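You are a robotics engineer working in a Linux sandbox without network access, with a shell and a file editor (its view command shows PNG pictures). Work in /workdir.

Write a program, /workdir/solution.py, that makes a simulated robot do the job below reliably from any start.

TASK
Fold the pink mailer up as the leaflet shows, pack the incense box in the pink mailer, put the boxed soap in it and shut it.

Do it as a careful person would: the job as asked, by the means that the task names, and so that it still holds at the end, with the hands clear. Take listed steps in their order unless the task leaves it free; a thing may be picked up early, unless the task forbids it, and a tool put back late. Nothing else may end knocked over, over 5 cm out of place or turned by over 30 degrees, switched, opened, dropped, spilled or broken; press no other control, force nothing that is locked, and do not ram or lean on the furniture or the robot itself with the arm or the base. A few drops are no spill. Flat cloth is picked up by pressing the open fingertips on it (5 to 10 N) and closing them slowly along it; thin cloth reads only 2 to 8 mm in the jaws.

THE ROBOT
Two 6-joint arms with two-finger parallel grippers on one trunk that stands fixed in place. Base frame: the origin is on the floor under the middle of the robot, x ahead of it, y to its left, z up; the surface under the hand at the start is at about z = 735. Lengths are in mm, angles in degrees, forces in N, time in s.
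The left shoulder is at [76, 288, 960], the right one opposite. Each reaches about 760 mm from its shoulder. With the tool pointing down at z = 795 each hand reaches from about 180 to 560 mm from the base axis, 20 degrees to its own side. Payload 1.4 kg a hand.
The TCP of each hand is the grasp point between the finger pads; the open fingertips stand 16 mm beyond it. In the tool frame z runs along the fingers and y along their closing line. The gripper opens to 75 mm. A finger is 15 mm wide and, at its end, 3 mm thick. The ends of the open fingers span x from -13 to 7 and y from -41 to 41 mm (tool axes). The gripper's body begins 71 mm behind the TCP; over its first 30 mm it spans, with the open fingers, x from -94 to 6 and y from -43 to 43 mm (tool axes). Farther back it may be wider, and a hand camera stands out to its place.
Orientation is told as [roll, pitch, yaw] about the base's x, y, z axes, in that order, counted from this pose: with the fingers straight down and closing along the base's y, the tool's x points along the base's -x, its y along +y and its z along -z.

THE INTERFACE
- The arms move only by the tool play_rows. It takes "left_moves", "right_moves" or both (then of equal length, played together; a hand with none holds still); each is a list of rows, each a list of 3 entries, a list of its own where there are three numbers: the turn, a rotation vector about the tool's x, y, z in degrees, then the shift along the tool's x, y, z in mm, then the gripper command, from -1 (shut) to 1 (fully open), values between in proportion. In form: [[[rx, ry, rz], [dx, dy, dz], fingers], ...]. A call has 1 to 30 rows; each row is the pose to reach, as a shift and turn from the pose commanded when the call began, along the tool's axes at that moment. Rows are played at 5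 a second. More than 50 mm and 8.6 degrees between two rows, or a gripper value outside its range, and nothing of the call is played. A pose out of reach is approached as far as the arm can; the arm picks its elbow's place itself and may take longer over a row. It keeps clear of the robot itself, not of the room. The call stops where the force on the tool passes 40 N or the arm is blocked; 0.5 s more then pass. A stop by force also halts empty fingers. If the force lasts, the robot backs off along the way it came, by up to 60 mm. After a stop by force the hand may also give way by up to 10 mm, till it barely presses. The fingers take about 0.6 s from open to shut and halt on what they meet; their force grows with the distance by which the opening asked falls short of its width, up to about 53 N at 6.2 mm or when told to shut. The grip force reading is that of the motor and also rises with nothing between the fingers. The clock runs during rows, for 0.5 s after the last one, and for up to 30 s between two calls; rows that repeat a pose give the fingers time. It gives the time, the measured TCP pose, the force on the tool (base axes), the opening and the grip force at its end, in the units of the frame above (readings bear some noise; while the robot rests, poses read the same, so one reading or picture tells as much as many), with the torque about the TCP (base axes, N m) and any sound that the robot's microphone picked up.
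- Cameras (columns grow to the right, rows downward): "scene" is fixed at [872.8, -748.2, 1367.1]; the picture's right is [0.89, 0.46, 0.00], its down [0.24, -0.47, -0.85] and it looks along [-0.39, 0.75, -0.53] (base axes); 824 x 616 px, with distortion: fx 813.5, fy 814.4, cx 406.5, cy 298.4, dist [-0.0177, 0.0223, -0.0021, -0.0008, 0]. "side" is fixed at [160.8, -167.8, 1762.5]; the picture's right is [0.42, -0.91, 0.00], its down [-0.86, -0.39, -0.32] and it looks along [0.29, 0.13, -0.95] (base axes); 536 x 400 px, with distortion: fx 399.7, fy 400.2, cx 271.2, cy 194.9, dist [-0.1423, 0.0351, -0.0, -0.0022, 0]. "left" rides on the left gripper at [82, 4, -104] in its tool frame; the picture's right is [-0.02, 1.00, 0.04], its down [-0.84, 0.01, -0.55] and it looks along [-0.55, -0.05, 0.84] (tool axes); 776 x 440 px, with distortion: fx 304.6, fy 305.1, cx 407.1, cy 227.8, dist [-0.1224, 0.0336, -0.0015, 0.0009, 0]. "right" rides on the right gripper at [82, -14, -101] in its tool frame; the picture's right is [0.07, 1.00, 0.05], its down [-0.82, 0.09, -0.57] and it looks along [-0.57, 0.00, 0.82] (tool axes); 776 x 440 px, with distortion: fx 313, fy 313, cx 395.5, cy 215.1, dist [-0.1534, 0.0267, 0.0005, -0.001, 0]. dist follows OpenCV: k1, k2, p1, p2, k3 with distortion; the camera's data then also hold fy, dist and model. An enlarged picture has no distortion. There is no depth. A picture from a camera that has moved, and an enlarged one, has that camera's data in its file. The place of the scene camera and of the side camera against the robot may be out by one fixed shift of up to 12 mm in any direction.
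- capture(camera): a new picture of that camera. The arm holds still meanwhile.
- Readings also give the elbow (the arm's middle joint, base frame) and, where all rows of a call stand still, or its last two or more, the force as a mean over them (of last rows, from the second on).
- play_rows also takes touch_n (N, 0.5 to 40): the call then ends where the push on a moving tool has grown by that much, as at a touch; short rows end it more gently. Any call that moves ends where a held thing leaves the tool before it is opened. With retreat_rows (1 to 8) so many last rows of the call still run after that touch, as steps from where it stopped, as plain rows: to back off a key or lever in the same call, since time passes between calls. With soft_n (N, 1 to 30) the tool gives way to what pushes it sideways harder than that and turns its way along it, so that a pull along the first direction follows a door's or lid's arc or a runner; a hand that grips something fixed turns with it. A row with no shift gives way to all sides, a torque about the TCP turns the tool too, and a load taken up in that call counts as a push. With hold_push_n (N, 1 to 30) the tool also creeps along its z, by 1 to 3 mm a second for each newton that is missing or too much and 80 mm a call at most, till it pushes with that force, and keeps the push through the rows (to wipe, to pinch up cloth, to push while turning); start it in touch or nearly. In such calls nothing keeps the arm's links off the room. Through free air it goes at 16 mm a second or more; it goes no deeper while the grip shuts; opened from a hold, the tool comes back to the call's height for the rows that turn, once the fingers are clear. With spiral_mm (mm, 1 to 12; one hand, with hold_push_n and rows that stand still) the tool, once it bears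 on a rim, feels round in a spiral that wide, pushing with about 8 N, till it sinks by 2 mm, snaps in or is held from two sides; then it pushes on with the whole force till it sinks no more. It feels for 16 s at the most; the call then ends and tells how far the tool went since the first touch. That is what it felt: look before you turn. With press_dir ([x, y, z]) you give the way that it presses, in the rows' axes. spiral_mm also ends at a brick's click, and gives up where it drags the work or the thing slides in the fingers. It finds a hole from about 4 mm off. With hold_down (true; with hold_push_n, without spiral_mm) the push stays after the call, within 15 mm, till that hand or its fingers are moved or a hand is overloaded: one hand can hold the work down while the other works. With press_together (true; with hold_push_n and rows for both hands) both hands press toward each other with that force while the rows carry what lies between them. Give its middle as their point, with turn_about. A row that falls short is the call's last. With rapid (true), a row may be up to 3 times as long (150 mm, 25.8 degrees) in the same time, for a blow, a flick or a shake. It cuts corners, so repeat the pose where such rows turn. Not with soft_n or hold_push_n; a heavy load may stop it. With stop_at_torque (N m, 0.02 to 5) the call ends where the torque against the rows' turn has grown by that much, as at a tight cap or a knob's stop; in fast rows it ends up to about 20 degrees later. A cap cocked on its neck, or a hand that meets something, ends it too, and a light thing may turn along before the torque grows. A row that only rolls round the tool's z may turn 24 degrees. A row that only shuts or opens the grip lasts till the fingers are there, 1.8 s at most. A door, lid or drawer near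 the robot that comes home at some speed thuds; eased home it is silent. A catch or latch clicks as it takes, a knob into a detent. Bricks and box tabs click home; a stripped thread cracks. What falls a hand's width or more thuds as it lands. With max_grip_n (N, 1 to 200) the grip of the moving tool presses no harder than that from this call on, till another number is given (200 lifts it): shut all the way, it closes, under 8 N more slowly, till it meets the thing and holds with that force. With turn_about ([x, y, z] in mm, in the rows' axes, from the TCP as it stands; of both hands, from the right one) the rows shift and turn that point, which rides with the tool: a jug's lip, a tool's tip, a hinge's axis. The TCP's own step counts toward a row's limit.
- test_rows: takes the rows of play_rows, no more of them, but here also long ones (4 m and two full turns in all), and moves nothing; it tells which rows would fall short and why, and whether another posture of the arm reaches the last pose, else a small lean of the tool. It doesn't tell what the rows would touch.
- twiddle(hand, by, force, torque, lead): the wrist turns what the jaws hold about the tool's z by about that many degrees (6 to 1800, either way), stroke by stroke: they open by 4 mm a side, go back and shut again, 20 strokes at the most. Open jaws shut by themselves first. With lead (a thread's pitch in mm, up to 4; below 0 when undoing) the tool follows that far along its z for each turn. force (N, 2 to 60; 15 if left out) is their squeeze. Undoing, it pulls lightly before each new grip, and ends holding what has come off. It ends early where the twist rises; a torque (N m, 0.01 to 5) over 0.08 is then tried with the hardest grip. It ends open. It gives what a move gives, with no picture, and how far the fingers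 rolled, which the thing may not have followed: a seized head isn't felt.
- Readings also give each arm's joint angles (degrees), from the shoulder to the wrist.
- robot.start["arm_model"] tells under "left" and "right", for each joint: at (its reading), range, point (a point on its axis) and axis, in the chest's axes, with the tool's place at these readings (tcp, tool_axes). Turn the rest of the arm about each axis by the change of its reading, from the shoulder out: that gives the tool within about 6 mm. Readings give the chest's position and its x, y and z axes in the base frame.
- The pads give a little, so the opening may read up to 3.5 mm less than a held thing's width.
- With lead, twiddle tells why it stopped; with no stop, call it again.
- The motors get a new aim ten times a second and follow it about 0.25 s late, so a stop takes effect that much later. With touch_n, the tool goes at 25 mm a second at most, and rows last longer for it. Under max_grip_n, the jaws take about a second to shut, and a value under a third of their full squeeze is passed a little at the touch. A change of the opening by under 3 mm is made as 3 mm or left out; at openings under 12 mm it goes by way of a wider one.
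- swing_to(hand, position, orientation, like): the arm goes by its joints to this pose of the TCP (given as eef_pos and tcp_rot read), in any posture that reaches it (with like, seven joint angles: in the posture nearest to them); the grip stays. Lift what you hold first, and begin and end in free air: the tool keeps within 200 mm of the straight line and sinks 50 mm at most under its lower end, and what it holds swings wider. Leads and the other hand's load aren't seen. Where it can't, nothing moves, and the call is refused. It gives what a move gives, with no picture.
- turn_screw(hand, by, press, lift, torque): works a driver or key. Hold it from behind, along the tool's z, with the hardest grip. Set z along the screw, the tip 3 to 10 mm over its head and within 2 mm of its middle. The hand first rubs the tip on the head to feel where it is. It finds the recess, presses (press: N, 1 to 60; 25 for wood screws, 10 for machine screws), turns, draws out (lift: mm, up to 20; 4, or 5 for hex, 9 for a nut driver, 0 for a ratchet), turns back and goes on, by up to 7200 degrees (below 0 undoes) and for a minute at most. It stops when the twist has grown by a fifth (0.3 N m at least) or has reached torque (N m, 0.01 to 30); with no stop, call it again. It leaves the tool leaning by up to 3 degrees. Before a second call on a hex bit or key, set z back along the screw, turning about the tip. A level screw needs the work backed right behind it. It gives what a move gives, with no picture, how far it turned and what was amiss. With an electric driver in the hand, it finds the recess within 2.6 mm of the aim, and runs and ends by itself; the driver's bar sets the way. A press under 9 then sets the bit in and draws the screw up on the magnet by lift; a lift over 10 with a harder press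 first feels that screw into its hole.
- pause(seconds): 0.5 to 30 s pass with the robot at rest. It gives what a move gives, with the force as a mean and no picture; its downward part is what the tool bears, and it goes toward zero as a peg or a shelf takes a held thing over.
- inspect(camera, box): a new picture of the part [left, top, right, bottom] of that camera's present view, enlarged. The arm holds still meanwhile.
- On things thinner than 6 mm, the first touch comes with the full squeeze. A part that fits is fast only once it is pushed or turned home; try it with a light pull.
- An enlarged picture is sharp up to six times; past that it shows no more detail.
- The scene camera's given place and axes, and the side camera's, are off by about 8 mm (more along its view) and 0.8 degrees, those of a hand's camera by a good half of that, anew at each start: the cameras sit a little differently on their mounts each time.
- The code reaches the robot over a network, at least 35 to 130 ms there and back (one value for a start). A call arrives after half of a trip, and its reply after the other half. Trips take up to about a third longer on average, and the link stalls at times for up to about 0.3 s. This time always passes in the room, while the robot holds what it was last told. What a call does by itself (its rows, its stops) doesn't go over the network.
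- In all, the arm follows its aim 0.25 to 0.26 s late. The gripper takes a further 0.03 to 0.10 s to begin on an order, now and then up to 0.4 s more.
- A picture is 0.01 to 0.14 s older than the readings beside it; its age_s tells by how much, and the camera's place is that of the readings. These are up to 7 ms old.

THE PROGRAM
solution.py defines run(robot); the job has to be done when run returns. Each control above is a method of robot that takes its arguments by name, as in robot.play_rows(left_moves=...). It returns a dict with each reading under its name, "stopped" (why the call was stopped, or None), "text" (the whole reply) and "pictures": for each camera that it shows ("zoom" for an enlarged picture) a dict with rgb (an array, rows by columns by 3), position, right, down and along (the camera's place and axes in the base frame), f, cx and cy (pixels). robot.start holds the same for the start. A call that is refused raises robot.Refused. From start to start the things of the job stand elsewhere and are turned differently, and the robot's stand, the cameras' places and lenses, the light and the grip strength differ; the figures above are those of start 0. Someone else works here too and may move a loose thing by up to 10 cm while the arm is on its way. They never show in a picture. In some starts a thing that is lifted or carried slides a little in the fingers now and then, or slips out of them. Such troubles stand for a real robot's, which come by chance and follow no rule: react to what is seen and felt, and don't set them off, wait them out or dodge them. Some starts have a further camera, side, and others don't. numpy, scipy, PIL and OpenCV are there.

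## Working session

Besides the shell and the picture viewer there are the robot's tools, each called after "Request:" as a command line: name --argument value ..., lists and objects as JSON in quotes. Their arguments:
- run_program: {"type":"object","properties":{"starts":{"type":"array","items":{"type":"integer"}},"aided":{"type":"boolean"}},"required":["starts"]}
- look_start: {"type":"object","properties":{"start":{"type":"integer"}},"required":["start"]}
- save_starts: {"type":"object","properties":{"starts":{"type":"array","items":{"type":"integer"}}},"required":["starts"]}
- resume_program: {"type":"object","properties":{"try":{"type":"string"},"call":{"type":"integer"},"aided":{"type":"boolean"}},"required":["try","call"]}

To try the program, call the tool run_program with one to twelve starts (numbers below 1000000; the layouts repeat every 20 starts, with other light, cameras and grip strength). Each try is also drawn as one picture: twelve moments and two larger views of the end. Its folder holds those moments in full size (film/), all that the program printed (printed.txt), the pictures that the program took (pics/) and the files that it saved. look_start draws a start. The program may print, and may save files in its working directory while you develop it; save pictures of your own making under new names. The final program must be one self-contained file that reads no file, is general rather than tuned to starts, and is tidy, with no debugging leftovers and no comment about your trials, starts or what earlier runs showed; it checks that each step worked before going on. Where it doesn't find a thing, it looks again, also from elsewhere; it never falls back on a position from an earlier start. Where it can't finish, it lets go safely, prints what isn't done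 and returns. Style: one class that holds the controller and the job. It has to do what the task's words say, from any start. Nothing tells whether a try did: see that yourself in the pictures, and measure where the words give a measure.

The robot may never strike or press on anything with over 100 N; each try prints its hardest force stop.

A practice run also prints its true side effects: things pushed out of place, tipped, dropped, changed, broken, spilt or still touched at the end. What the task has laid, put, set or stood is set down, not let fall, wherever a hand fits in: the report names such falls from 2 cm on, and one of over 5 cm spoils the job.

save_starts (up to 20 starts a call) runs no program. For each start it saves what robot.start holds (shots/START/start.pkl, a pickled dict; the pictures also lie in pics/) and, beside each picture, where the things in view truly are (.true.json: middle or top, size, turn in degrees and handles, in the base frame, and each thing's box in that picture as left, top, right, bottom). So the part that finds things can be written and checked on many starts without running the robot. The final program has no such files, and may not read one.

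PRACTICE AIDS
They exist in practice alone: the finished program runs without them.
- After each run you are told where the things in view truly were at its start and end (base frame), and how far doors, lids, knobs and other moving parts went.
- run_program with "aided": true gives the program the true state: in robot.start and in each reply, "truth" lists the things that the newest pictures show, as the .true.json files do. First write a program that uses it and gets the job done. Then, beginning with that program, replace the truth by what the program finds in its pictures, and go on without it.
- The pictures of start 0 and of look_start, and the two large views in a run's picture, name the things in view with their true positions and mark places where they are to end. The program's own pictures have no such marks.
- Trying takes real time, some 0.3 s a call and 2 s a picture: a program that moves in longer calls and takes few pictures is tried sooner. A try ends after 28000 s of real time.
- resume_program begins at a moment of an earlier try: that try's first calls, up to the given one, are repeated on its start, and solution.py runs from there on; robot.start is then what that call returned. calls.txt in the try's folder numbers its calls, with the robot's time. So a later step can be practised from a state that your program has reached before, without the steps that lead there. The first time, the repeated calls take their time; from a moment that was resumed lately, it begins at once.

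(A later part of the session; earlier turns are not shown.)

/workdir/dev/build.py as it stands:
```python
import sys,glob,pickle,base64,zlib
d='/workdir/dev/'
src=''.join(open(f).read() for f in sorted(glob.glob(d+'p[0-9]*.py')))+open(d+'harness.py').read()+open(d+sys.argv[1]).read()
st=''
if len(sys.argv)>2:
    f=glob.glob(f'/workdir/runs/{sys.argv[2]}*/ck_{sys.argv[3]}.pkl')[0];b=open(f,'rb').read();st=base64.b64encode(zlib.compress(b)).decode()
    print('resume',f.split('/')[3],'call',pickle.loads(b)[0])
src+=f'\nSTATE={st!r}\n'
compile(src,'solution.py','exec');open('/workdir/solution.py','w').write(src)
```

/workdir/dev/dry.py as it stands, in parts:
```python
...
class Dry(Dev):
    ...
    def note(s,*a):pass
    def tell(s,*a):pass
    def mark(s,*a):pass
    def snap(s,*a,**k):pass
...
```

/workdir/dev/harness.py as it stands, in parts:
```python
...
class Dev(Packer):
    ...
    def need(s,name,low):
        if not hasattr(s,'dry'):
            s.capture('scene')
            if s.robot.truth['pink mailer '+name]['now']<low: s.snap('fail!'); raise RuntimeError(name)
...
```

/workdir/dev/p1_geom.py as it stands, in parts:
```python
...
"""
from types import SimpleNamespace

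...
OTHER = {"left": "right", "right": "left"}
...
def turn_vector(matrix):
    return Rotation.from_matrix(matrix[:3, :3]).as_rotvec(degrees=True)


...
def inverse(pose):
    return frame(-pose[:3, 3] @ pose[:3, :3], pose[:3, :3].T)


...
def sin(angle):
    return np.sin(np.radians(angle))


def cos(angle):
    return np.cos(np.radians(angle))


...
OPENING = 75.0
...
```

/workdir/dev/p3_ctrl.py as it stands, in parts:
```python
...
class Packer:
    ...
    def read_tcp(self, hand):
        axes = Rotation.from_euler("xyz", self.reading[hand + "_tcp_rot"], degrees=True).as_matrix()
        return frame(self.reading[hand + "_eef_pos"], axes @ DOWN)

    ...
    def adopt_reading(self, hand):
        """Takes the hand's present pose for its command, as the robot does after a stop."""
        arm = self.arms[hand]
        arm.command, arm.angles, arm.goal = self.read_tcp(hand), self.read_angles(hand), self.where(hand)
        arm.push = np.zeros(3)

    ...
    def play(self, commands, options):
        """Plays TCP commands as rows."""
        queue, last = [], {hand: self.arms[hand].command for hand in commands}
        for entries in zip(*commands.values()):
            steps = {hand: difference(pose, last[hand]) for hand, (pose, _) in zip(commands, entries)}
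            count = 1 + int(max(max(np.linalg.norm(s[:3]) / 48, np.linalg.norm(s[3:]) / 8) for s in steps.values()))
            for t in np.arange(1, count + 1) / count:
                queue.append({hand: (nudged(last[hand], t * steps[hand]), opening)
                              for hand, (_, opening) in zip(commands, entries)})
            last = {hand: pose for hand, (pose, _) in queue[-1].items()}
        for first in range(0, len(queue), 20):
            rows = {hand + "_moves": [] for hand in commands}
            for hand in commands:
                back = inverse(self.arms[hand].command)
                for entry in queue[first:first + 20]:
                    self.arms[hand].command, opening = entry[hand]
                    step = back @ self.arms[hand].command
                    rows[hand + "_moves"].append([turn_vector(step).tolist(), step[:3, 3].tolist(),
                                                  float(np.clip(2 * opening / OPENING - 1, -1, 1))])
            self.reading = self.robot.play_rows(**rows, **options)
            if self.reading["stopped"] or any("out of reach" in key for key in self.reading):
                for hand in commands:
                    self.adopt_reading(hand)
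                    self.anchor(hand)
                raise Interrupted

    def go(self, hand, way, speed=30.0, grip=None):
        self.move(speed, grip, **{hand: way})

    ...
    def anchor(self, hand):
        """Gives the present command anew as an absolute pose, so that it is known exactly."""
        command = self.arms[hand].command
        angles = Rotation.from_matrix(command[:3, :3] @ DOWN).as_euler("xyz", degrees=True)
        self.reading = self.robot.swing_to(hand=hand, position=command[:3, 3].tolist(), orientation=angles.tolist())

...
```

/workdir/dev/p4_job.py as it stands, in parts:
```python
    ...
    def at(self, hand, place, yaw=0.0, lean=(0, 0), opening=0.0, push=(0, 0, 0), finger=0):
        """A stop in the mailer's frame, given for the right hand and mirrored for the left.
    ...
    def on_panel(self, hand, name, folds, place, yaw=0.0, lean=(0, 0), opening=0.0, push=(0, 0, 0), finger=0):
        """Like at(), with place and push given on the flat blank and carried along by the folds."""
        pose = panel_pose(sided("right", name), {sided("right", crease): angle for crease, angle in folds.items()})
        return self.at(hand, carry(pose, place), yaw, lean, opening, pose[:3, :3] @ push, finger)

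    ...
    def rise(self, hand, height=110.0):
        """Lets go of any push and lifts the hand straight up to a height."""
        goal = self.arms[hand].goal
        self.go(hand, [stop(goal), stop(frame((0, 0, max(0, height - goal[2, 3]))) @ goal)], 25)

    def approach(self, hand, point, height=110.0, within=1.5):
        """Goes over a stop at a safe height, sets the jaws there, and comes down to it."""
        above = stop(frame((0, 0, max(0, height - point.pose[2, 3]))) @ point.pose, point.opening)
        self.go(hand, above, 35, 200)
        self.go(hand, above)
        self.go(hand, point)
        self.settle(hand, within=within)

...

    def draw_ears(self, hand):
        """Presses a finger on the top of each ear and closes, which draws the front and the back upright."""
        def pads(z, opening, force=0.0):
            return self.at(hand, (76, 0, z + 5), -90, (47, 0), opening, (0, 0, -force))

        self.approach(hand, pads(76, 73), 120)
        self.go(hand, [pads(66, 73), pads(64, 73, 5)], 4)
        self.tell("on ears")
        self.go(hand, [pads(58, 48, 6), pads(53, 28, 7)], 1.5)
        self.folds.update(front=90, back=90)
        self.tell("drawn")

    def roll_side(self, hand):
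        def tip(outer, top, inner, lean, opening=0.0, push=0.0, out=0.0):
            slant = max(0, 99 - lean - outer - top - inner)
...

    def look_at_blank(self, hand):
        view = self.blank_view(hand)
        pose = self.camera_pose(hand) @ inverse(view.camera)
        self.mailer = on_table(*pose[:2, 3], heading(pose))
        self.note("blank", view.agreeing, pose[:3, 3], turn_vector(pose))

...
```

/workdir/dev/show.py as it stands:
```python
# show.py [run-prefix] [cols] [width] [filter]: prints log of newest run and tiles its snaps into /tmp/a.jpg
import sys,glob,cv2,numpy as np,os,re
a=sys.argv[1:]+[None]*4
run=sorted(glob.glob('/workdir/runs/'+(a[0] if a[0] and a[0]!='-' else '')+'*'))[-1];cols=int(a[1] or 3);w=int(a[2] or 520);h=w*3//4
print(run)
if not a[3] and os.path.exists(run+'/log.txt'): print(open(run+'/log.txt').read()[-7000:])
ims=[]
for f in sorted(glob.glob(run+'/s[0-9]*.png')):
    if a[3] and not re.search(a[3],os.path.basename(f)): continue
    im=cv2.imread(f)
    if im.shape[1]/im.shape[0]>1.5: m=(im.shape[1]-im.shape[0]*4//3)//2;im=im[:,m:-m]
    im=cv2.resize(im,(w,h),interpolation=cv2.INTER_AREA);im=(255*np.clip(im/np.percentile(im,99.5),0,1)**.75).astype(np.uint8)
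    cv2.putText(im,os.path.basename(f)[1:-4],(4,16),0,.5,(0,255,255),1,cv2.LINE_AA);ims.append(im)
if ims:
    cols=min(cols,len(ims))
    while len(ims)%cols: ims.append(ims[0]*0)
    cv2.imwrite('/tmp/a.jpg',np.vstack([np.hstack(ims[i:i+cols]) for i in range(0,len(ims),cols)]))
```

Request:
resume_program --try "039_start14" --call 355 --aided true

```text
start 14: the program ran to its end; ended at 587 s after 21 calls; force stops 0; side effects: mailer right side is still touched; mailer right inner is still touched; mailer left front ear is still touched; mailer left back ear is still touched; picture: runs/040_start14/film.png
truly, at the start (base frame, mm): pink mailer middle [419.0, -46.0, 745.0], turned -113.0 degrees; incense box middle [421.0, 310.0, 753.0], turned -90.0 degrees; pink mailer inside top [422.0, -47.0, 747.0], turned -113.0 degrees; boxed soap middle [439.0, -341.0, 754.0], turned -99.0 degrees; pink mailer left front ear middle [383.0, 96.0, 745.0], turned to -0.0 degrees (shut 90.0, open 0.0); pink mailer front wall middle [336.0, -10.0, 745.0], turned to 0.0 degrees (shut 90.0, open 0.0); pink mailer left outer wall middle [468.0, 69.0, 745.0], turned to -0.0 degrees (shut 90.0, open 0.0); pink mailer left wall top middle [482.0, 101.0, 745.0], turned to 0.0 degrees (shut 90.0, open 0.0); pink mailer left inner wall middle [496.0, 133.0, 745.0], turned to 0.0 degrees (shut 90.0, open 0.0); pink mailer right front ear middle [291.0, -117.0, 745.0], turned to -0.0 degrees (shut 90.0, open 0.0); pink mailer left back ear middle [547.0, 26.0, 745.0], turned to 0.0 degrees (shut 90.0, open 0.0); pink mailer back wall middle [502.0, -82.0, 745.0], turned to -0.0 degrees (shut 90.0, open 0.0); pink mailer right outer wall middle [369.0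, -160.0, 745.0], turned to -0.0 degrees (shut 90.0, open 0.0); pressing board middle [466.0, 69.0, 638.0], turned -89.0 degrees; pink mailer right wall top middle [355.0, -192.0, 745.0], turned to 0.0 degrees (shut 90.0, open 0.0); pink mailer right back ear middle [454.0, -188.0, 745.0], turned to 0.0 degrees (shut 90.0, open 0.0)
truly, at the end (base frame, mm): pink mailer middle [436.0, 15.0, 745.0], turned -92.0 degrees; incense box middle [421.0, 310.0, 753.0], turned -90.0 degrees; pink mailer inside top [440.0, 15.0, 747.0], turned -92.0 degrees; boxed soap middle [439.0, -341.0, 754.0], turned -99.0 degrees; pink mailer right inner wall middle [434.0, -48.0, 804.0], turned to 99.9 degrees (shut 90.0, open 0.0); pink mailer right wall top middle [433.0, -78.0, 812.0], turned to 10.0 degrees (shut 90.0, open 0.0); pink mailer right front ear middle [399.0, -74.0, 777.0], turned to 89.5 degrees (shut 90.0, open 0.0); pink mailer right outer wall middle [433.0, -78.0, 777.0], turned to 89.6 degrees (shut 90.0, open 0.0); pink mailer left back ear middle [473.0, 109.0, 776.0], turned to 80.2 degrees (shut 90.0, open 0.0); pink mailer left front ear middle [404.0, 111.0, 776.0], turned to 80.0 degrees (shut 90.0, open 0.0); pink mailer right back ear middle [467.0, -76.0, 776.0], turned to 89.5 degrees (shut 90.0, open 0.0); pink mailer left outer wall middle [439.0, 140.0, 745.0], turned to 0.0 degrees (shut 90.0, open 0.0); pink mailer left lid wing middle [496.0, 119.0, 866.0], turned to 0.0 degrees (shut 90.0, open 0.0); pink mailer front wall middle [375.0, 17.0, 776.0], turned to 87.2 degrees (shut 90.0, open 0.0); pink mailer left wall top middle [440.0, 175.0, 745.0], turned to 0.7 degrees (shut 90.0, open 0.0); pink mailer right lid wing middle [490.0, -91.0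, 866.0], turned to 0.1 degrees (shut 90.0, open 0.0)
truly, parts that move: pink mailer left front ear turns from 90 (shut) to 0 (open) degrees: -0 at the start, -0 to 82.5 on the way, 80 at the end; pink mailer front wall turns from 90 (shut) to 0 (open) degrees: 0 at the start, 0 to 87.2 on the way, 87.2 at the end; pink mailer left outer wall turns from 90 (shut) to 0 (open) degrees: -0 at the start, -0 to -0 on the way, 0 at the end; pink mailer left wall top turns from 90 (shut) to 0 (open) degrees: 0 at the start, 0 to 0.7 on the way, 0.7 at the end; pink mailer left inner wall turns from 90 (shut) to 0 (open) degrees: 0 at the start, 0 to 0 on the way, -0 at the end; pink mailer right front ear turns from 90 (shut) to 0 (open) degrees: -0 at the start, -0 to 91.4 on the way, 89.5 at the end; pink mailer left back ear turns from 90 (shut) to 0 (open) degrees: 0 at the start, 0 to 83 on the way, 80.2 at the end; pink mailer back wall turns from 90 (shut) to 0 (open) degrees: -0 at the start, -0 to 76.3 on the way, 76.3 at the end
```

```bash
cd /workdir && python3 dev/show.py - 3 600
```

```text
/workdir/runs/040_start14
(73, 0) [436, 15, 745] y-92 t0 F:68 B:67 lid:8? tuck:1? Lfe:82 Lbe:83 Rfe:90 Rbe:90 Ro:90 Rt:10 Ri:100 | L -74.7,0.6,69.1 e 1.3,0.6,1.1 F 0,-0,1 w73.3 g0 | R 75.9,-16.7,49.6 e 4.1,-2.7,-1.5 F 0,-1,1 w50.8 g0
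(73, 5) | L -75.0,0.8,67.0 e 1.0,0.8,1.0 F -1,-1,5 w73.1 g0
(73, 14) F:70 B:66 | L -76.3,1.6,64.6 e -0.3,1.6,0.6 F -2,1,17 w72.7 g0
(62, 14) F:75 B:70 | L -77.0,1.5,62.3 e -1.0,1.5,0.3 F -2,-1,17 w61.9 g0
(50, 14) F:78 B:76 Lbe:82 | L -76.6,1.1,59.9 e -0.6,1.1,-0.1 F -2,-2,16 w49.8 g0
(40, 14) F:82 Lfe:81 | L -76.8,0.5,57.0 e -0.8,0.5,-0.0 F -2,-2,15 w38.9 g0
(40, 22) | L -77.6,-0.6,54.8 e -1.6,-0.6,-2.2 F -1,-2,24 w38.4 g0
(30, 22) F:87 Lfe:80 Lbe:80 | L -78.3,-0.1,51.3 e -2.3,-0.1,-3.7 F -3,-1,25 w29.0 g0
drawn
real time 40 calls 376
```

View /tmp/a.jpg

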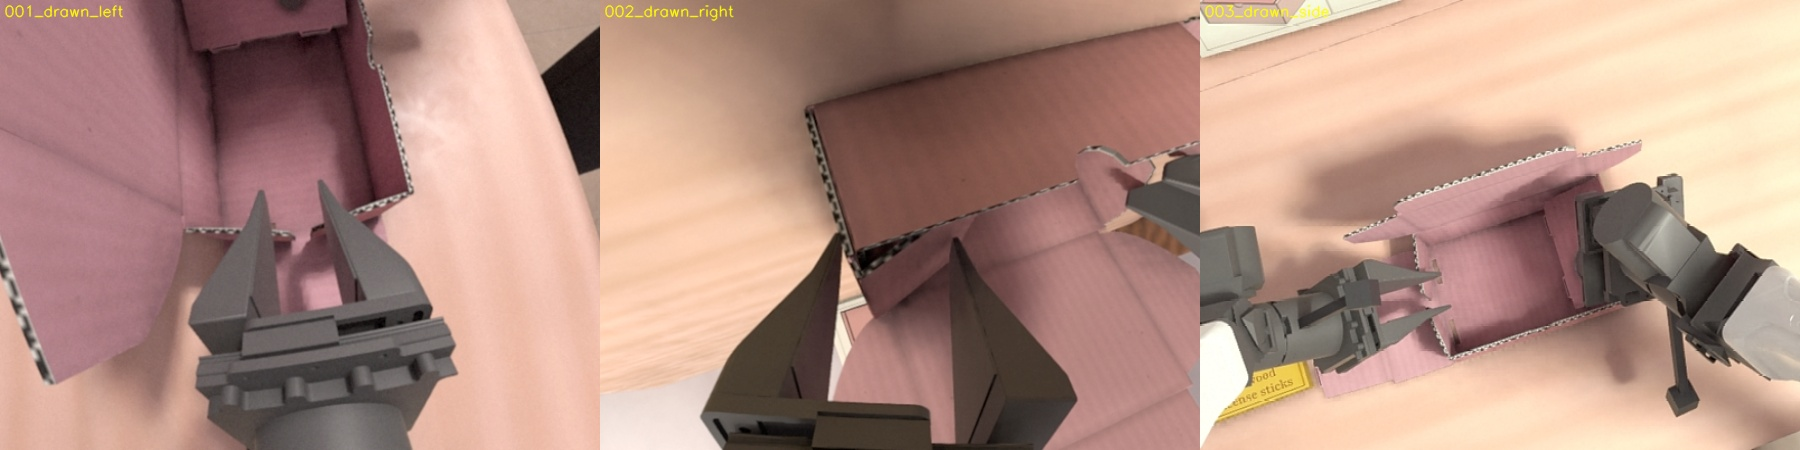

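```bash
cd /workdir && python3 - <<'E'
p='dev/p4_job.py';s=open(p).read()
a=s.index('    def draw_ears');b=s.index('    def look_at_blank')
s=s[:a]+'''    def draw_ears(self, hand, closed):
        """Presses a finger on the top of each ear and closes, which draws the front and the back upright."""
        def pads(z, opening, force=0.0):
            return self.at(hand, (78, 0, z), -90, (47, 0), opening, (0, 0, -force))

        self.approach(hand, pads(80, 73), 120)
        self.go(hand, [pads(69, 73), pads(65, 73, 15)], 4)
        self.go(hand, pads(52, closed, 17), 1.5)
        self.folds.update(front=88, back=88)
        self.tell("drawn")

    def astride(self, hand, down, lean, outside):
        """A stop with one finger behind the outer wall and one on the inner wall, which slopes down by an angle."""
        u, z = (np.interp(down, (45, 90), span) for span in ((91.5, 86.5), (71, 64.4)))
        u, z = u - 45 * cos(down) - 1.5 * sin(down), z - 45 * sin(down) + 1.5 * cos(down) + 2
        return self.at(hand, (u, -12, z), 0, (lean, ROLL), (outside - u) / cos(lean), (0, 0, -2.5 * cos(down) - 1), 1)

    def raise_side(self, hand):
        def tip(outer, top, inner, lean, opening=0.0, push=0.0, out=0.0):
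            slant = max(0, 99 - lean - outer - top - inner)
            return self.on_panel(hand, "inner", dict(outer=outer, top=top, inner=inner),
                                 (224.5 - 16 * cos(slant) + out, -12, -16 * sin(slant)), 0, (lean, np.interp(outer, (0, 60), (-10, ROLL))), opening,
                                 (-1.2 * push * sin(slant), 0, push), 1)

        self.approach(hand, tip(0, 0, 17, 50, out=25))
        self.go(hand, [tip(0, 0, 12, 50, out=18), tip(0, 0, 12, 50)], 5)
        for way in [(12, 4, 16, 50, 0, 1), (35, 8, 20, 50, 0, 1.2), (55, 8, 28, 45, 0, 1.2), (82, 10, 32, 40, 64, 1.5), (91, 12, 50, 32, 66, 2.2)]:
            self.go(hand, tip(*way), 7)
            self.tell(str(way[:3]))
        self.go(hand, [self.astride(hand, 0, 26, 99), self.astride(hand, 15, 22, 96)], 5, 25)
        self.tell("over")

    def lock_side(self, hand):
        for way in [(35, 18, 95), (55, 12, 94), (72, 4, 93), (90, 0, 86)]:
            self.go(hand, self.astride(hand, *way), 4, 25)
            self.tell("d%d" % way[0])
        self.go(hand, [self.astride(hand, 90, 0, 85)] * 3, 4, 200)
        self.snap("rolled", (OTHER[hand],))
        self.mark("rolled" + hand)
        self.go(hand, [self.at(hand, (82, -12, 22), 0, (0, ROLL), 60)] * 3)
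        self.tell("opened")
        self.go(hand, self.at(hand, (82, -20, 110), 0, (0, ROLL), 60))
        self.snap("off", ("scene", hand), at=(70, 0, 50), r=90)

'''+s[b:]
open(p,'w').write(s)
E
cat > dev/e.py <<'E'
ROLL=-35
def experiment(s):
    s.rise('left',120); s.draw_ears('left',30); s.rise('left',85); s.tell('up'); s.draw_ears('left',36); s.need('front wall',85); s.mark('drawn')
    s.lock_side('right'); s.mark('locked')
E
python3 dev/build.py e.py 039 overright
```

```text
resume 039_start14 call 355
```

Request:
resume_program --try "039_start14" --call 355 --aided true

```text
start 14: the program ran to its end; ended at 592 s after 20 calls; force stops 0; side effects: mailer right side is still touched; mailer right inner is still touched; mailer left back ear is still touched; picture: runs/041_start14/film.png
truly, at the start (base frame, mm): pink mailer middle [419.0, -46.0, 745.0], turned -113.0 degrees; incense box middle [421.0, 310.0, 753.0], turned -90.0 degrees; pink mailer inside top [422.0, -47.0, 747.0], turned -113.0 degrees; boxed soap middle [439.0, -341.0, 754.0], turned -99.0 degrees; pink mailer left front ear middle [383.0, 96.0, 745.0], turned to -0.0 degrees (shut 90.0, open 0.0); pink mailer front wall middle [336.0, -10.0, 745.0], turned to 0.0 degrees (shut 90.0, open 0.0); pink mailer left outer wall middle [468.0, 69.0, 745.0], turned to -0.0 degrees (shut 90.0, open 0.0); pink mailer left wall top middle [482.0, 101.0, 745.0], turned to 0.0 degrees (shut 90.0, open 0.0); pink mailer left inner wall middle [496.0, 133.0, 745.0], turned to 0.0 degrees (shut 90.0, open 0.0); pink mailer right front ear middle [291.0, -117.0, 745.0], turned to -0.0 degrees (shut 90.0, open 0.0); pink mailer left back ear middle [547.0, 26.0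, 745.0], turned to 0.0 degrees (shut 90.0, open 0.0); pink mailer back wall middle [502.0, -82.0, 745.0], turned to -0.0 degrees (shut 90.0, open 0.0); pink mailer right outer wall middle [369.0, -160.0, 745.0], turned to -0.0 degrees (shut 90.0, open 0.0); pressing board middle [466.0, 69.0, 638.0], turned -89.0 degrees; pink mailer right wall top middle [355.0, -192.0, 745.0], turned to 0.0 degrees (shut 90.0, open 0.0); pink mailer right back ear middle [454.0, -188.0, 745.0], turned to 0.0 degrees (shut 90.0, open 0.0)
truly, at the end (base frame, mm): pink mailer middle [435.0, 16.0, 745.0], turned -91.0 degrees; incense box middle [421.0, 310.0, 753.0], turned -90.0 degrees; boxed soap middle [439.0, -341.0, 754.0], turned -99.0 degrees; pink mailer right inner wall middle [434.0, -48.0, 804.0], turned to 101.1 degrees (shut 90.0, open 0.0); pink mailer right wall top middle [433.0, -78.0, 812.0], turned to 9.2 degrees (shut 90.0, open 0.0); pink mailer right front ear middle [394.0, -74.0, 780.0], turned to 89.4 degrees (shut 90.0, open 0.0); pink mailer right outer wall middle [433.0, -78.0, 777.0], turned to 89.4 degrees (shut 90.0, open 0.0); pink mailer left back ear middle [470.0, 110.0, 775.0], turned to 78.1 degrees (shut 90.0, open 0.0); pink mailer left front ear middle [398.0, 112.0, 780.0], turned to 78.4 degrees (shut 90.0, open 0.0); pink mailer left lid wing middle [490.0, 120.0, 866.0], turned to -0.9 degrees (shut 90.0, open 0.0); pink mailer left outer wall middle [438.0, 141.0, 745.0], turned to 0.1 degrees (shut 90.0, open 0.0); pink mailer front wall middle [370.0, 17.0, 776.0], turned to 77.8 degrees (shut 90.0, open 0.0); pink mailer left wall top middle [439.0, 175.0, 745.0], turned to 0.6 degrees (shut 90.0, open 0.0); pink mailer right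 lid wing middle [487.0, -91.0, 866.0], turned to -5.0 degrees (shut 90.0, open 0.0); pink mailer back wall middle [494.0, 14.0, 777.0], turned to 91.3 degrees (shut 90.0, open 0.0); pink mailer lid middle [487.0, 14.0, 865.0], turned to 4.5 degrees (shut 90.0, open 0.0)
truly, parts that move: pink mailer left front ear turns from 90 (shut) to 0 (open) degrees: -0 at the start, -0 to 82.4 on the way, 78.4 at the end; pink mailer front wall turns from 90 (shut) to 0 (open) degrees: 0 at the start, 0 to 88.1 on the way, 77.8 at the end; pink mailer left outer wall turns from 90 (shut) to 0 (open) degrees: -0 at the start, -0 to 0.1 on the way, 0.1 at the end; pink mailer left wall top turns from 90 (shut) to 0 (open) degrees: 0 at the start, 0 to 0.7 on the way, 0.6 at the end; pink mailer left inner wall turns from 90 (shut) to 0 (open) degrees: 0 at the start, 0 to 0 on the way, -0 at the end; pink mailer right front ear turns from 90 (shut) to 0 (open) degrees: -0 at the start, -0 to 91.3 on the way, 89.4 at the end; pink mailer left back ear turns from 90 (shut) to 0 (open) degrees: 0 at the start, 0 to 82.8 on the way, 78.1 at the end; pink mailer back wall turns from 90 (shut) to 0 (open) degrees: -0 at the start, -0 to 91.3 on the way, 91.3 at the end
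```

```bash
cd /workdir && python3 dev/show.py - 3 600
```

```text
/workdir/runs/041_start14
drawn [436, 15, 745] y-92 t0 F:88 B:88 lid:8? tuck:1? Lfe:79 Lbe:79 Rfe:90 Rbe:90 Ro:90 Rt:10 Ri:100 | L -82.7,-0.5,52.1 e -4.7,-0.5,0.1 F -3,-1,21 w29.2 g0 | R 75.9,-16.8,49.5 e 4.1,-2.8,-1.6 F -0,0,1 w50.8 g1
up F:78 lid:6 | L -80.1,1.6,86.4 e -2.1,1.6,1.4 F 0,-0,-1 w30.4 g0
drawn [435, 16, 745] y-91 t0 B:91 Lbe:78 Ri:101 Rw:-5 | L -81.1,5.6,55.9 e -3.1,5.6,3.9 F -3,-3,23 w35.7 g0
fail! F:78 B:91 lid:4 tuck:1? Lfe:78 Lbe:78 Rfe:89 Rbe:90? Ro:89 Rt:9 Ri:101 Rw:-5
FAILED front wall
real time 46 calls 375
```

View /tmp/a.jpg

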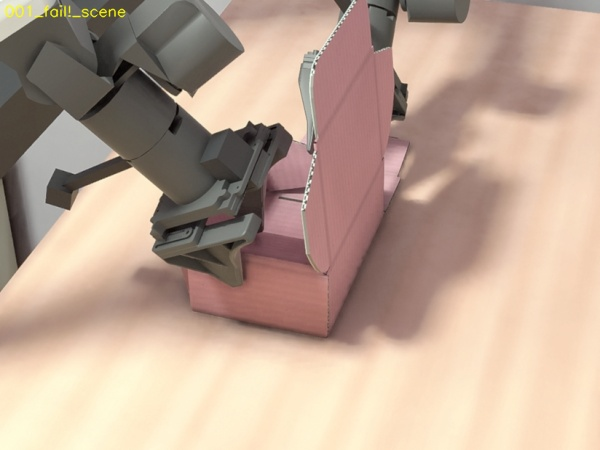

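```bash
cd /workdir && python3 - <<'E'
p='dev/p4_job.py';s=open(p).read()
a=s.index('    def draw_ears');b=s.index('    def astride')
s=s[:a]+'''    def draw_ears(self, hand):
        """Presses a finger on the top of each ear and closes, which draws the front and the back upright."""
        def pads(v, z, opening, force=0.0):
            return self.at(hand, (77, v, z), -90, (47, 0), opening, (0, 0, -force))

        front, back = (min(38, 57.5 + 51 * cos(self.folds[wall]) - 44 * sin(self.folds[wall])) for wall in ("front", "back"))
        middle, opening = (back - front) / 2, min(74, back + front)
        self.approach(hand, pads(middle, 80, opening), 120)
        self.go(hand, [pads(middle, 68, opening), pads(middle, 63, opening, 15)], 4)
        self.go(hand, pads(0, 51, 26, 17), 1.5)
        self.folds.update(front=88, back=88)
        self.tell("drawn")

'''+s[b:]
open(p,'w').write(s)
E
cat > dev/e.py <<'E'
ROLL=-35
def experiment(s):
    s.rise('left',120); s.draw_ears('left'); s.need('front wall',85); s.mark('drawn')
    s.lock_side('right'); s.mark('locked')
E
python3 dev/build.py e.py 039 overright
```

```text
resume 039_start14 call 355
```

Request:
resume_program --try "039_start14" --call 355 --aided true

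```text
start 14: the program ran to its end; ended at 588 s after 19 calls; force stops 0; side effects: mailer left front ear is still touched; mailer left back ear is still touched; picture: runs/042_start14/film.png
truly, at the start (base frame, mm): pink mailer middle [419.0, -46.0, 745.0], turned -113.0 degrees; incense box middle [421.0, 310.0, 753.0], turned -90.0 degrees; pink mailer inside top [422.0, -47.0, 747.0], turned -113.0 degrees; boxed soap middle [439.0, -341.0, 754.0], turned -99.0 degrees; pink mailer left front ear middle [383.0, 96.0, 745.0], turned to -0.0 degrees (shut 90.0, open 0.0); pink mailer front wall middle [336.0, -10.0, 745.0], turned to 0.0 degrees (shut 90.0, open 0.0); pink mailer left outer wall middle [468.0, 69.0, 745.0], turned to -0.0 degrees (shut 90.0, open 0.0); pink mailer left wall top middle [482.0, 101.0, 745.0], turned to 0.0 degrees (shut 90.0, open 0.0); pink mailer left inner wall middle [496.0, 133.0, 745.0], turned to 0.0 degrees (shut 90.0, open 0.0); pink mailer right front ear middle [291.0, -117.0, 745.0], turned to -0.0 degrees (shut 90.0, open 0.0); pink mailer left back ear middle [547.0, 26.0, 745.0], turned to 0.0 degrees (shut 90.0, open 0.0); pink mailer back wall middle [502.0, -82.0, 745.0], turned to -0.0 degrees (shut 90.0, open 0.0); pink mailer right outer wall middle [369.0, -160.0, 745.0], turned to -0.0 degrees (shut 90.0, open 0.0); pressing board middle [466.0, 69.0, 638.0], turned -89.0 degrees; pink mailer right wall top middle [355.0, -192.0, 745.0], turned to 0.0 degrees (shut 90.0, open 0.0); pink mailer right back ear middle [454.0, -188.0, 745.0], turned to 0.0 degrees (shut 90.0, open 0.0)
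truly, at the end (base frame, mm): pink mailer middle [436.0, 16.0, 750.0], turned -92.0 degrees; incense box middle [421.0, 310.0, 753.0], turned -90.0 degrees; pink mailer inside top [440.0, 16.0, 751.0], turned -92.0 degrees; boxed soap middle [439.0, -341.0, 754.0], turned -99.0 degrees; pink mailer left back ear middle [472.0, 110.0, 775.0], turned to 81.7 degrees (shut 90.0, open 0.0); pink mailer left front ear middle [406.0, 111.0, 775.0], turned to 82.3 degrees (shut 90.0, open 0.0); pink mailer right inner wall middle [433.0, -88.0, 826.0], turned to 73.6 degrees (shut 90.0, open 0.0); pink mailer left outer wall middle [440.0, 140.0, 745.0], turned to 2.8 degrees (shut 90.0, open 0.0); pink mailer left lid wing middle [491.0, 125.0, 865.0], turned to 0.0 degrees (shut 90.0, open 0.0); pink mailer right lid wing middle [485.0, -85.0, 875.0], turned to -0.3 degrees (shut 90.0, open 0.0); pink mailer right wall top middle [432.0, -115.0, 809.0], turned to 25.8 degrees (shut 90.0, open 0.0); pink mailer right front ear middle [400.0, -73.0, 784.0], turned to 87.1 degrees (shut 90.0, open 0.0); pink mailer left wall top middle [441.0, 175.0, 745.0], turned to 0.7 degrees (shut 90.0, open 0.0); pink mailer right outer wall middle [433.0, -96.0, 780.0], turned to 51.5 degrees (shut 90.0, open 0.0); pink mailer right back ear middle [466.0, -75.0, 784.0], turned to 87.0 degrees (shut 90.0, open 0.0); pink mailer back wall middle [495.0, 15.0, 781.0], turned to 90.1 degrees (shut 90.0, open 0.0)
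truly, parts that move: pink mailer left front ear turns from 90 (shut) to 0 (open) degrees: -0 at the start, -0 to 82.6 on the way, 82.3 at the end; pink mailer front wall turns from 90 (shut) to 0 (open) degrees: 0 at the start, 0 to 90.2 on the way, 90.1 at the end; pink mailer left outer wall turns from 90 (shut) to 0 (open) degrees: -0 at the start, -0 to 2.8 on the way, 2.8 at the end; pink mailer left wall top turns from 90 (shut) to 0 (open) degrees: 0 at the start, 0 to 0.7 on the way, 0.7 at the end; pink mailer left inner wall turns from 90 (shut) to 0 (open) degrees: 0 at the start, 0 to 0 on the way, -0 at the end; pink mailer right front ear turns from 90 (shut) to 0 (open) degrees: -0 at the start, -0 to 91.4 on the way, 87.1 at the end; pink mailer left back ear turns from 90 (shut) to 0 (open) degrees: 0 at the start, 0 to 82.8 on the way, 81.7 at the end; pink mailer back wall turns from 90 (shut) to 0 (open) degrees: -0 at the start, -0 to 90.4 on the way, 90.1 at the end
```

```bash
cd /workdir && python3 dev/show.py - 3 600
```

```text
/workdir/runs/042_start14
drawn [436, 16, 745] y-92 t0 F:90 B:90 lid:8? tuck:1? Lfe:80 Lbe:80 Rfe:90 Rbe:90 Ro:89 Rt:10 Ri:100 | L -79.8,0.1,50.3 e -2.8,0.1,-0.7 F -2,-1,20 w24.4 g0 | R 75.9,-16.7,49.6 e 4.1,-2.7,-1.5 F 1,-1,1 w50.8 g1
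== mark drawn call 364 t 579.3
d35 Ri:121 | R 79.8,-18.4,37.1 e 5.4,-6.4,-4.6 F 1,-1,1 w40.9 g1
d55 Ri:138 | R 83.9,-17.9,30.0 e 5.2,-5.9,-2.3 F 1,-2,1 w30.4 g1
d72 Ro:90 Rt:27 Ri:134 | R 87.4,-17.6,27.9 e 4.3,-5.6,1.9 F 3,-3,2 w20.2 g10
d90 Rt:47 Ri:127 | R 92.2,-16.3,27.0 e 6.7,-4.3,5.6 F 2,-2,3 w12.0 g18
rolled Rt:56 Ri:123 | R 92.7,-17.2,26.2 e 7.7,-5.2,4.8 F 4,-1,3 w8.4 g60
== mark rolledright call 370 t 585.3
opened Ro:84 Rt:33 Ri:100 | R 79.4,-10.2,26.6 e -2.6,1.8,4.6 F 0,-1,1 w60.5 g0
off [436, 16, 750] y-92 t3 Lfe:82 Lbe:82 Lo:3 Rfe:87 Rbe:87 Ro:52 Rt:26 Ri:74 | R 81.3,-19.8,114.6 e -0.7,0.2,4.6 F -0,-0,-1 w60.7 g0
== mark locked call 374 t 588.2
real time 43 calls 374
```

View /tmp/a.jpg

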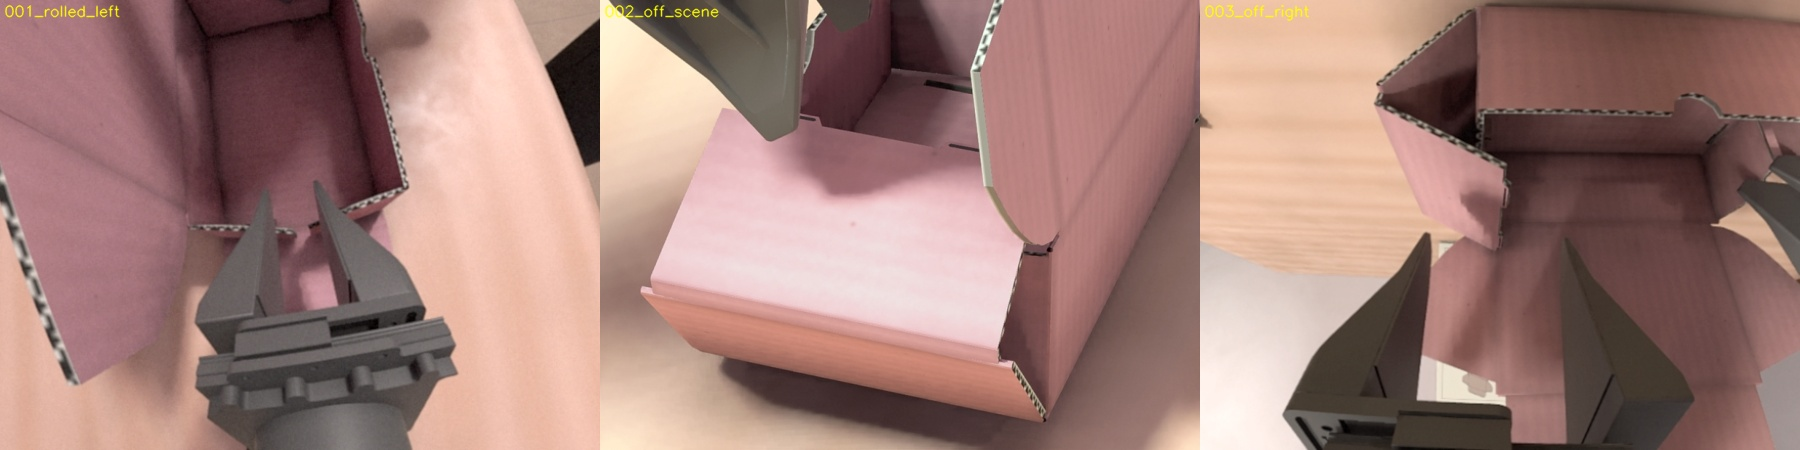

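```bash
cd /workdir
python3 - <<'E'
p='dev/p4_job.py';s=open(p).read()
a=s.index('    def lock_side');b=s.index('    def look_at_blank')
s=s[:a]+'''    def lock_side(self, hand):
        def deep(u, z, opening, force=0.0):
            return self.at(hand, (u, 14, z), 0, (0, ROLL), opening, (0, 0, -force))

        for way in [(35, 18, 95), (55, 10, 95)]:
            self.go(hand, self.astride(hand, *way), 4, 25)
            self.tell("d%d" % way[0])
        for way in [(83, 24, 24, 2), (83, 16, 24, 4), (83, 12, 24, 12), (87, 12, 16, 12), (90, 12, 6, 14)]:
            self.go(hand, deep(*way), 3, 25)
            self.tell(str(way))
        self.snap("rolled", ("scene", hand), at=(70, 0, 50), r=90)
        self.mark("rolled" + hand)
        self.go(hand, [deep(90, 12, 20, 14)] * 2)
        self.tell("eased")
        self.go(hand, [deep(88, 18, 30), deep(82, 22, 60)], 6)
        self.tell("opened")
        self.go(hand, deep(82, 110, 60))
        self.snap("off", ("scene", hand), at=(70, 0, 50), r=90)

'''+s[b:]
s=s.replace("return self.at(hand, (u, -12, z), 0, (lean, ROLL)","return self.at(hand, (u, 14, z), 0, (lean, ROLL)")
open(p,'w').write(s)
E
cat > dev/e.py <<'E'
ROLL=-45
def experiment(s):
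    s.folds['lid']=6
    s.lock_side('right'); s.mark('locked')
E
python3 dev/build.py e.py 042 drawn && python3 dev/dry.py 20 12 | sed 's/R~right [a-z]* ear [0-9]* f. @.\/.//g; s/L~left [a-z]* [a-z]* *[0-9]* [a-z+-]* @.\/.//g' | grep '[a-z] .*@' | cut -c1-200
```

```text
resume 042_start14 call 364
```

Request:
resume_program --try "042_start14" --call 364 --aided true

```text
start 14: the program ran to its end; ended at 585 s after 4 calls; force stops 0; side effects: mailer right side is still touched; mailer right inner is still touched; mailer left back ear is still touched; picture: runs/043_start14/film.png
truly, at the start (base frame, mm): pink mailer middle [419.0, -46.0, 745.0], turned -113.0 degrees; incense box middle [421.0, 310.0, 753.0], turned -90.0 degrees; pink mailer inside top [422.0, -47.0, 747.0], turned -113.0 degrees; boxed soap middle [439.0, -341.0, 754.0], turned -99.0 degrees; pink mailer left front ear middle [383.0, 96.0, 745.0], turned to -0.0 degrees (shut 90.0, open 0.0); pink mailer front wall middle [336.0, -10.0, 745.0], turned to 0.0 degrees (shut 90.0, open 0.0); pink mailer left outer wall middle [468.0, 69.0, 745.0], turned to -0.0 degrees (shut 90.0, open 0.0); pink mailer left wall top middle [482.0, 101.0, 745.0], turned to 0.0 degrees (shut 90.0, open 0.0); pink mailer left inner wall middle [496.0, 133.0, 745.0], turned to 0.0 degrees (shut 90.0, open 0.0); pink mailer right front ear middle [291.0, -117.0, 745.0], turned to -0.0 degrees (shut 90.0, open 0.0); pink mailer left back ear middle [547.0, 26.0, 745.0], turned to 0.0 degrees (shut 90.0, open 0.0); pink mailer back wall middle [502.0, -82.0, 745.0], turned to -0.0 degrees (shut 90.0, open 0.0); pink mailer right outer wall middle [369.0, -160.0, 745.0], turned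 to -0.0 degrees (shut 90.0, open 0.0); pressing board middle [466.0, 69.0, 638.0], turned -89.0 degrees; pink mailer right wall top middle [355.0, -192.0, 745.0], turned to 0.0 degrees (shut 90.0, open 0.0); pink mailer right back ear middle [454.0, -188.0, 745.0], turned to 0.0 degrees (shut 90.0, open 0.0)
truly, at the end (base frame, mm): pink mailer middle [436.0, 16.0, 745.0], turned -91.0 degrees; incense box middle [421.0, 310.0, 753.0], turned -90.0 degrees; pink mailer inside top [440.0, 16.0, 747.0], turned -91.0 degrees; boxed soap middle [439.0, -341.0, 754.0], turned -99.0 degrees; pink mailer right inner wall middle [434.0, -64.0, 784.0], turned to 132.5 degrees (shut 90.0, open 0.0); pink mailer right outer wall middle [434.0, -77.0, 777.0], turned to 90.4 degrees (shut 90.0, open 0.0); pink mailer right front ear middle [401.0, -73.0, 775.0], turned to 90.1 degrees (shut 90.0, open 0.0); pink mailer right wall top middle [434.0, -75.0, 811.0], turned to 29.4 degrees (shut 90.0, open 0.0); pink mailer left back ear middle [472.0, 110.0, 775.0], turned to 79.6 degrees (shut 90.0, open 0.0); pink mailer left front ear middle [405.0, 111.0, 775.0], turned to 80.1 degrees (shut 90.0, open 0.0); pink mailer left lid wing middle [491.0, 120.0, 866.0], turned to 0.0 degrees (shut 90.0, open 0.0); pink mailer left outer wall middle [439.0, 141.0, 745.0], turned to 0.0 degrees (shut 90.0, open 0.0); pink mailer left wall top middle [440.0, 176.0, 745.0], turned to 0.7 degrees (shut 90.0, open 0.0); pink mailer front wall middle [377.0, 17.0, 776.0], turned to 90.1 degrees (shut 90.0, open 0.0); pink mailer back wall middle [495.0, 14.0, 777.0], turned to 90.3 degrees (shut 90.0, open 0.0); pink mailer right lid wing middle [486.0, -91.0, 866.0], turned to -0.3 degrees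 (shut 90.0, open 0.0)
truly, parts that move: pink mailer left front ear turns from 90 (shut) to 0 (open) degrees: -0 at the start, -0 to 82.6 on the way, 80.1 at the end; pink mailer front wall turns from 90 (shut) to 0 (open) degrees: 0 at the start, 0 to 90.1 on the way, 90.1 at the end; pink mailer left outer wall turns from 90 (shut) to 0 (open) degrees: -0 at the start, -0 to -0 on the way, 0 at the end; pink mailer left wall top turns from 90 (shut) to 0 (open) degrees: 0 at the start, 0 to 0.7 on the way, 0.7 at the end; pink mailer left inner wall turns from 90 (shut) to 0 (open) degrees: 0 at the start, 0 to 0 on the way, -0 at the end; pink mailer right front ear turns from 90 (shut) to 0 (open) degrees: -0 at the start, -0 to 91.4 on the way, 90.1 at the end; pink mailer left back ear turns from 90 (shut) to 0 (open) degrees: 0 at the start, 0 to 82.8 on the way, 79.6 at the end; pink mailer back wall turns from 90 (shut) to 0 (open) degrees: -0 at the start, -0 to 90.3 on the way, 90.3 at the end
EXC
```

```bash
cd /workdir && python3 dev/show.py - 4 480
```

```text
/workdir/runs/043_start14
d35 [436, 16, 745] y-92 t0 F:90 B:90 lid:6 tuck:1? Lfe:80 Lbe:80 Rfe:89 Rbe:90? Ro:88 Rt:9 Ri:130 | L -79.7,0.1,50.7 e -2.7,0.1,-0.3 F -2,-2,19 w24.6 g0 | R 80.3,-3.7,28.0 e 5.9,-17.7,-13.7 F -0,-1,2 w42.0 g1
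d55 Ro:90 Rt:10 Ri:141 | R 83.1,-0.3,24.4 e 4.0,-14.3,-8.4 F -1,-1,1 w31.5 g1
  ! 367 play_rows {'stopped': 'stopped in row 4 (right hand): the held thing left the tool; the commanded pose is now the measured one'}
^^^^^^^^^
  File "solution.py", line 888, in lock_side
    self.go(hand, deep(*way), 3, 25)
    ~~~~~~~^^^^^^^^^^^^^^^^^^^^^^^^^
  File "solution.py", line 554, in go
    self.move(speed, grip, **{hand: way})
    ~~~~~~~~~^^^^^^^^^^^^^^^^^^^^^^^^^^^^
  File "solution.py", line 525, in move
    self.play(commands, {"max_grip_n": grip} if grip else {})
    ~~~~~~~~~^^^^^^^^^^^^^^^^^^^^^^^^^^^^^^^^^^^^^^^^^^^^^^^^
  File "solution.py", line 551, in play
    raise Interrupted
<run_path>.Interrupted

real time 10 calls 368
```

View /tmp/a.jpg

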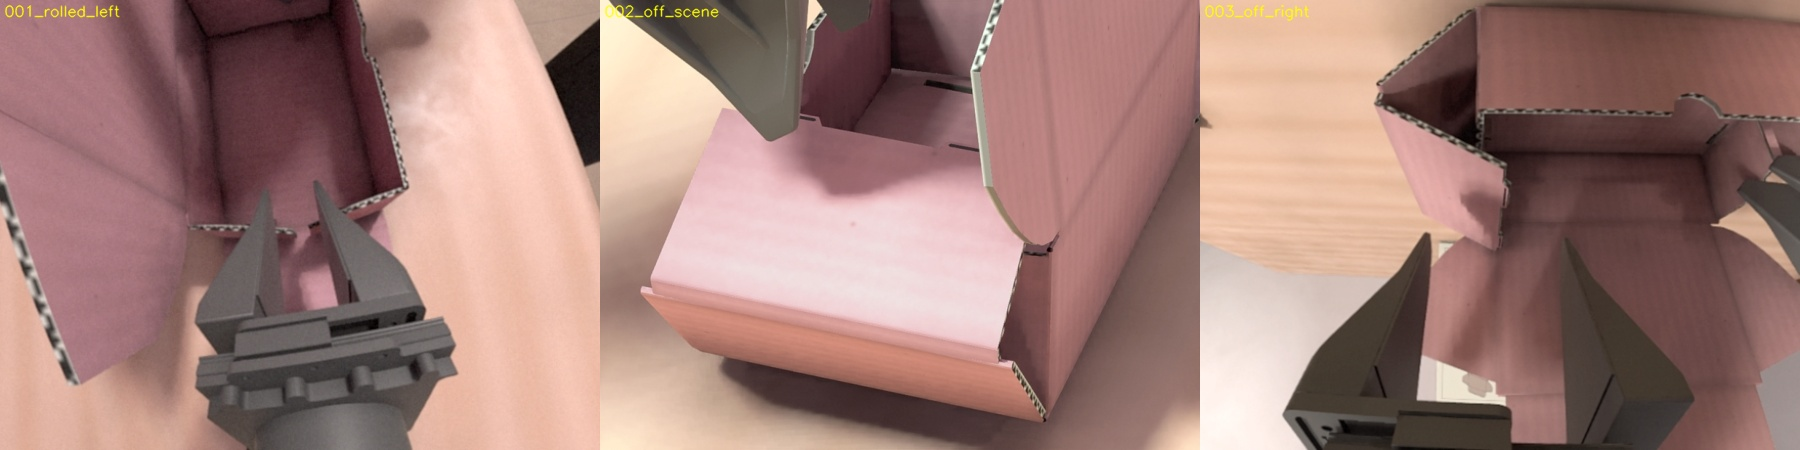

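```bash
cd /workdir && python3 - <<'E'
p='dev/p3_ctrl.py';s=open(p).read()
a=s.index("        for first in range(0, len(queue), 20):");b=s.index("    def go(self")
s=s[:a]+'''        while queue:
            rows = {hand + "_moves": [] for hand in commands}
            for hand in commands:
                back = inverse(self.arms[hand].command)
                for entry in queue[:20]:
                    self.arms[hand].command, opening = entry[hand]
                    step = back @ self.arms[hand].command
                    rows[hand + "_moves"].append([turn_vector(step).tolist(), step[:3, 3].tolist(),
                                                  float(np.clip(2 * opening / OPENING - 1, -1, 1))])
            self.reading = self.robot.play_rows(**rows, **options)
            why = self.reading["stopped"] or ""
            if "left the tool" in why:
                self.note(why, self.reading["left_force"], self.reading["right_force"], self.reading["left_eef_pos"])
                rest = queue[int(re.search(r"row (\\d+)", why)[1]) - 1:]
                for hand in commands:
                    self.arms[hand].command = self.read_tcp(hand)
                return self.play({hand: [entry[hand] for entry in rest] for hand in commands}, options)
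            if why or any("out of reach" in key for key in self.reading):
                for hand in commands:
                    self.adopt_reading(hand)
                    self.anchor(hand)
                raise Interrupted
            del queue[:20]

'''+s[b:]
open(p,'w').write(s)
p='dev/p1_geom.py';s=open(p).read()
s=s.replace("from types import","import re\nfrom types import");open(p,'w').write(s)
p='dev/show.py';s=open(p).read()
s=s.replace("ims=[]\n","ims=[]\ncv2.imwrite('/tmp/a.jpg',np.zeros((8,8,3),np.uint8))\n");open(p,'w').write(s)
E
cat > dev/e.py <<'E'
ROLL=-45
def experiment(s):
    s.folds['lid']=6; s.note(s.reading['left_eef_pos'])
    s.lock_side('right'); s.mark('locked'); s.note(s.reading['left_force'],s.reading['left_eef_pos']); s.anchor('right'); s.note(s.reading['left_force'],s.reading['left_eef_pos'])
E
python3 dev/build.py e.py 042 drawn
```

```text
resume 042_start14 call 364
```

Request:
resume_program --try "042_start14" --call 364 --aided true

```text
start 14: the program ran to its end; ended at 595 s after 16 calls; force stops 0; side effects: mailer right side is still touched; mailer right inner is still touched; mailer left front ear is still touched; mailer left back ear is still touched; picture: runs/044_start14/film.png
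truly, at the start (base frame, mm): pink mailer middle [419.0, -46.0, 745.0], turned -113.0 degrees; incense box middle [421.0, 310.0, 753.0], turned -90.0 degrees; pink mailer inside top [422.0, -47.0, 747.0], turned -113.0 degrees; boxed soap middle [439.0, -341.0, 754.0], turned -99.0 degrees; pink mailer left front ear middle [383.0, 96.0, 745.0], turned to -0.0 degrees (shut 90.0, open 0.0); pink mailer front wall middle [336.0, -10.0, 745.0], turned to 0.0 degrees (shut 90.0, open 0.0); pink mailer left outer wall middle [468.0, 69.0, 745.0], turned to -0.0 degrees (shut 90.0, open 0.0); pink mailer left wall top middle [482.0, 101.0, 745.0], turned to 0.0 degrees (shut 90.0, open 0.0); pink mailer left inner wall middle [496.0, 133.0, 745.0], turned to 0.0 degrees (shut 90.0, open 0.0); pink mailer right front ear middle [291.0, -117.0, 745.0], turned to -0.0 degrees (shut 90.0, open 0.0); pink mailer left back ear middle [547.0, 26.0, 745.0], turned to 0.0 degrees (shut 90.0, open 0.0); pink mailer back wall middle [502.0, -82.0, 745.0], turned to -0.0 degrees (shut 90.0, open 0.0); pink mailer right outer wall middle [369.0, -160.0, 745.0], turned to -0.0 degrees (shut 90.0, open 0.0); pressing board middle [466.0, 69.0, 638.0], turned -89.0 degrees; pink mailer right wall top middle [355.0, -192.0, 745.0], turned to 0.0 degrees (shut 90.0, open 0.0); pink mailer right back ear middle [454.0, -188.0, 745.0], turned to 0.0 degrees (shut 90.0, open 0.0)
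truly, at the end (base frame, mm): pink mailer middle [445.0, -6.0, 795.0], turned -88.0 degrees; incense box middle [421.0, 310.0, 753.0], turned -90.0 degrees; pink mailer inside top [449.0, -5.0, 796.0], turned -88.0 degrees; boxed soap middle [439.0, -341.0, 754.0], turned -99.0 degrees; pink mailer right front ear middle [412.0, -75.0, 865.0], turned to 85.9 degrees (shut 90.0, open 0.0); pink mailer right outer wall middle [448.0, -92.0, 868.0], turned to 59.3 degrees (shut 90.0, open 0.0); pink mailer right inner wall middle [447.0, -63.0, 894.0], turned to 93.1 degrees (shut 90.0, open 0.0); pink mailer right back ear middle [483.0, -73.0, 865.0], turned to 84.5 degrees (shut 90.0, open 0.0); pink mailer right wall top middle [448.0, -93.0, 903.0], turned to 22.6 degrees (shut 90.0, open 0.0); pink mailer left back ear middle [477.0, 96.0, 781.0], turned to 75.6 degrees (shut 90.0, open 0.0); pink mailer left front ear middle [404.0, 93.0, 781.0], turned to 76.5 degrees (shut 90.0, open 0.0); pink mailer left outer wall middle [440.0, 109.0, 749.0], turned to 19.1 degrees (shut 90.0, open 0.0); pink mailer left wall top middle [439.0, 143.0, 745.0], turned to 4.2 degrees (shut 90.0, open 0.0); pink mailer left lid wing middle [502.0, 144.0, 856.0], turned to 0.0 degrees (shut 90.0, open 0.0); pink mailer left inner wall middle [438.0, 178.0, 745.0], turned to 3.1 degrees (shut 90.0, open 0.0); pink mailer front wall middle [382.0, 5.0, 823.0], turned to 84.3 degrees (shut 90.0, open 0.0)
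truly, parts that move: pink mailer left front ear turns from 90 (shut) to 0 (open) degrees: -0 at the start, -0 to 80.1 on the way, 76.5 at the end; pink mailer front wall turns from 90 (shut) to 0 (open) degrees: 0 at the start, 0 to 90.1 on the way, 84.3 at the end; pink mailer left outer wall turns from 90 (shut) to 0 (open) degrees: -0 at the start, -0 to 19.1 on the way, 19.1 at the end; pink mailer left wall top turns from 90 (shut) to 0 (open) degrees: 0 at the start, 0 to 4.2 on the way, 4.2 at the end; pink mailer left inner wall turns from 90 (shut) to 0 (open) degrees: 0 at the start, 0 to 3.1 on the way, 3.1 at the end; pink mailer right front ear turns from 90 (shut) to 0 (open) degrees: -0 at the start, -0 to 90.2 on the way, 85.9 at the end; pink mailer left back ear turns from 90 (shut) to 0 (open) degrees: 0 at the start, 0 to 80 on the way, 75.6 at the end; pink mailer back wall turns from 90 (shut) to 0 (open) degrees: -0 at the start, -0 to 90.3 on the way, 85.1 at the end
```

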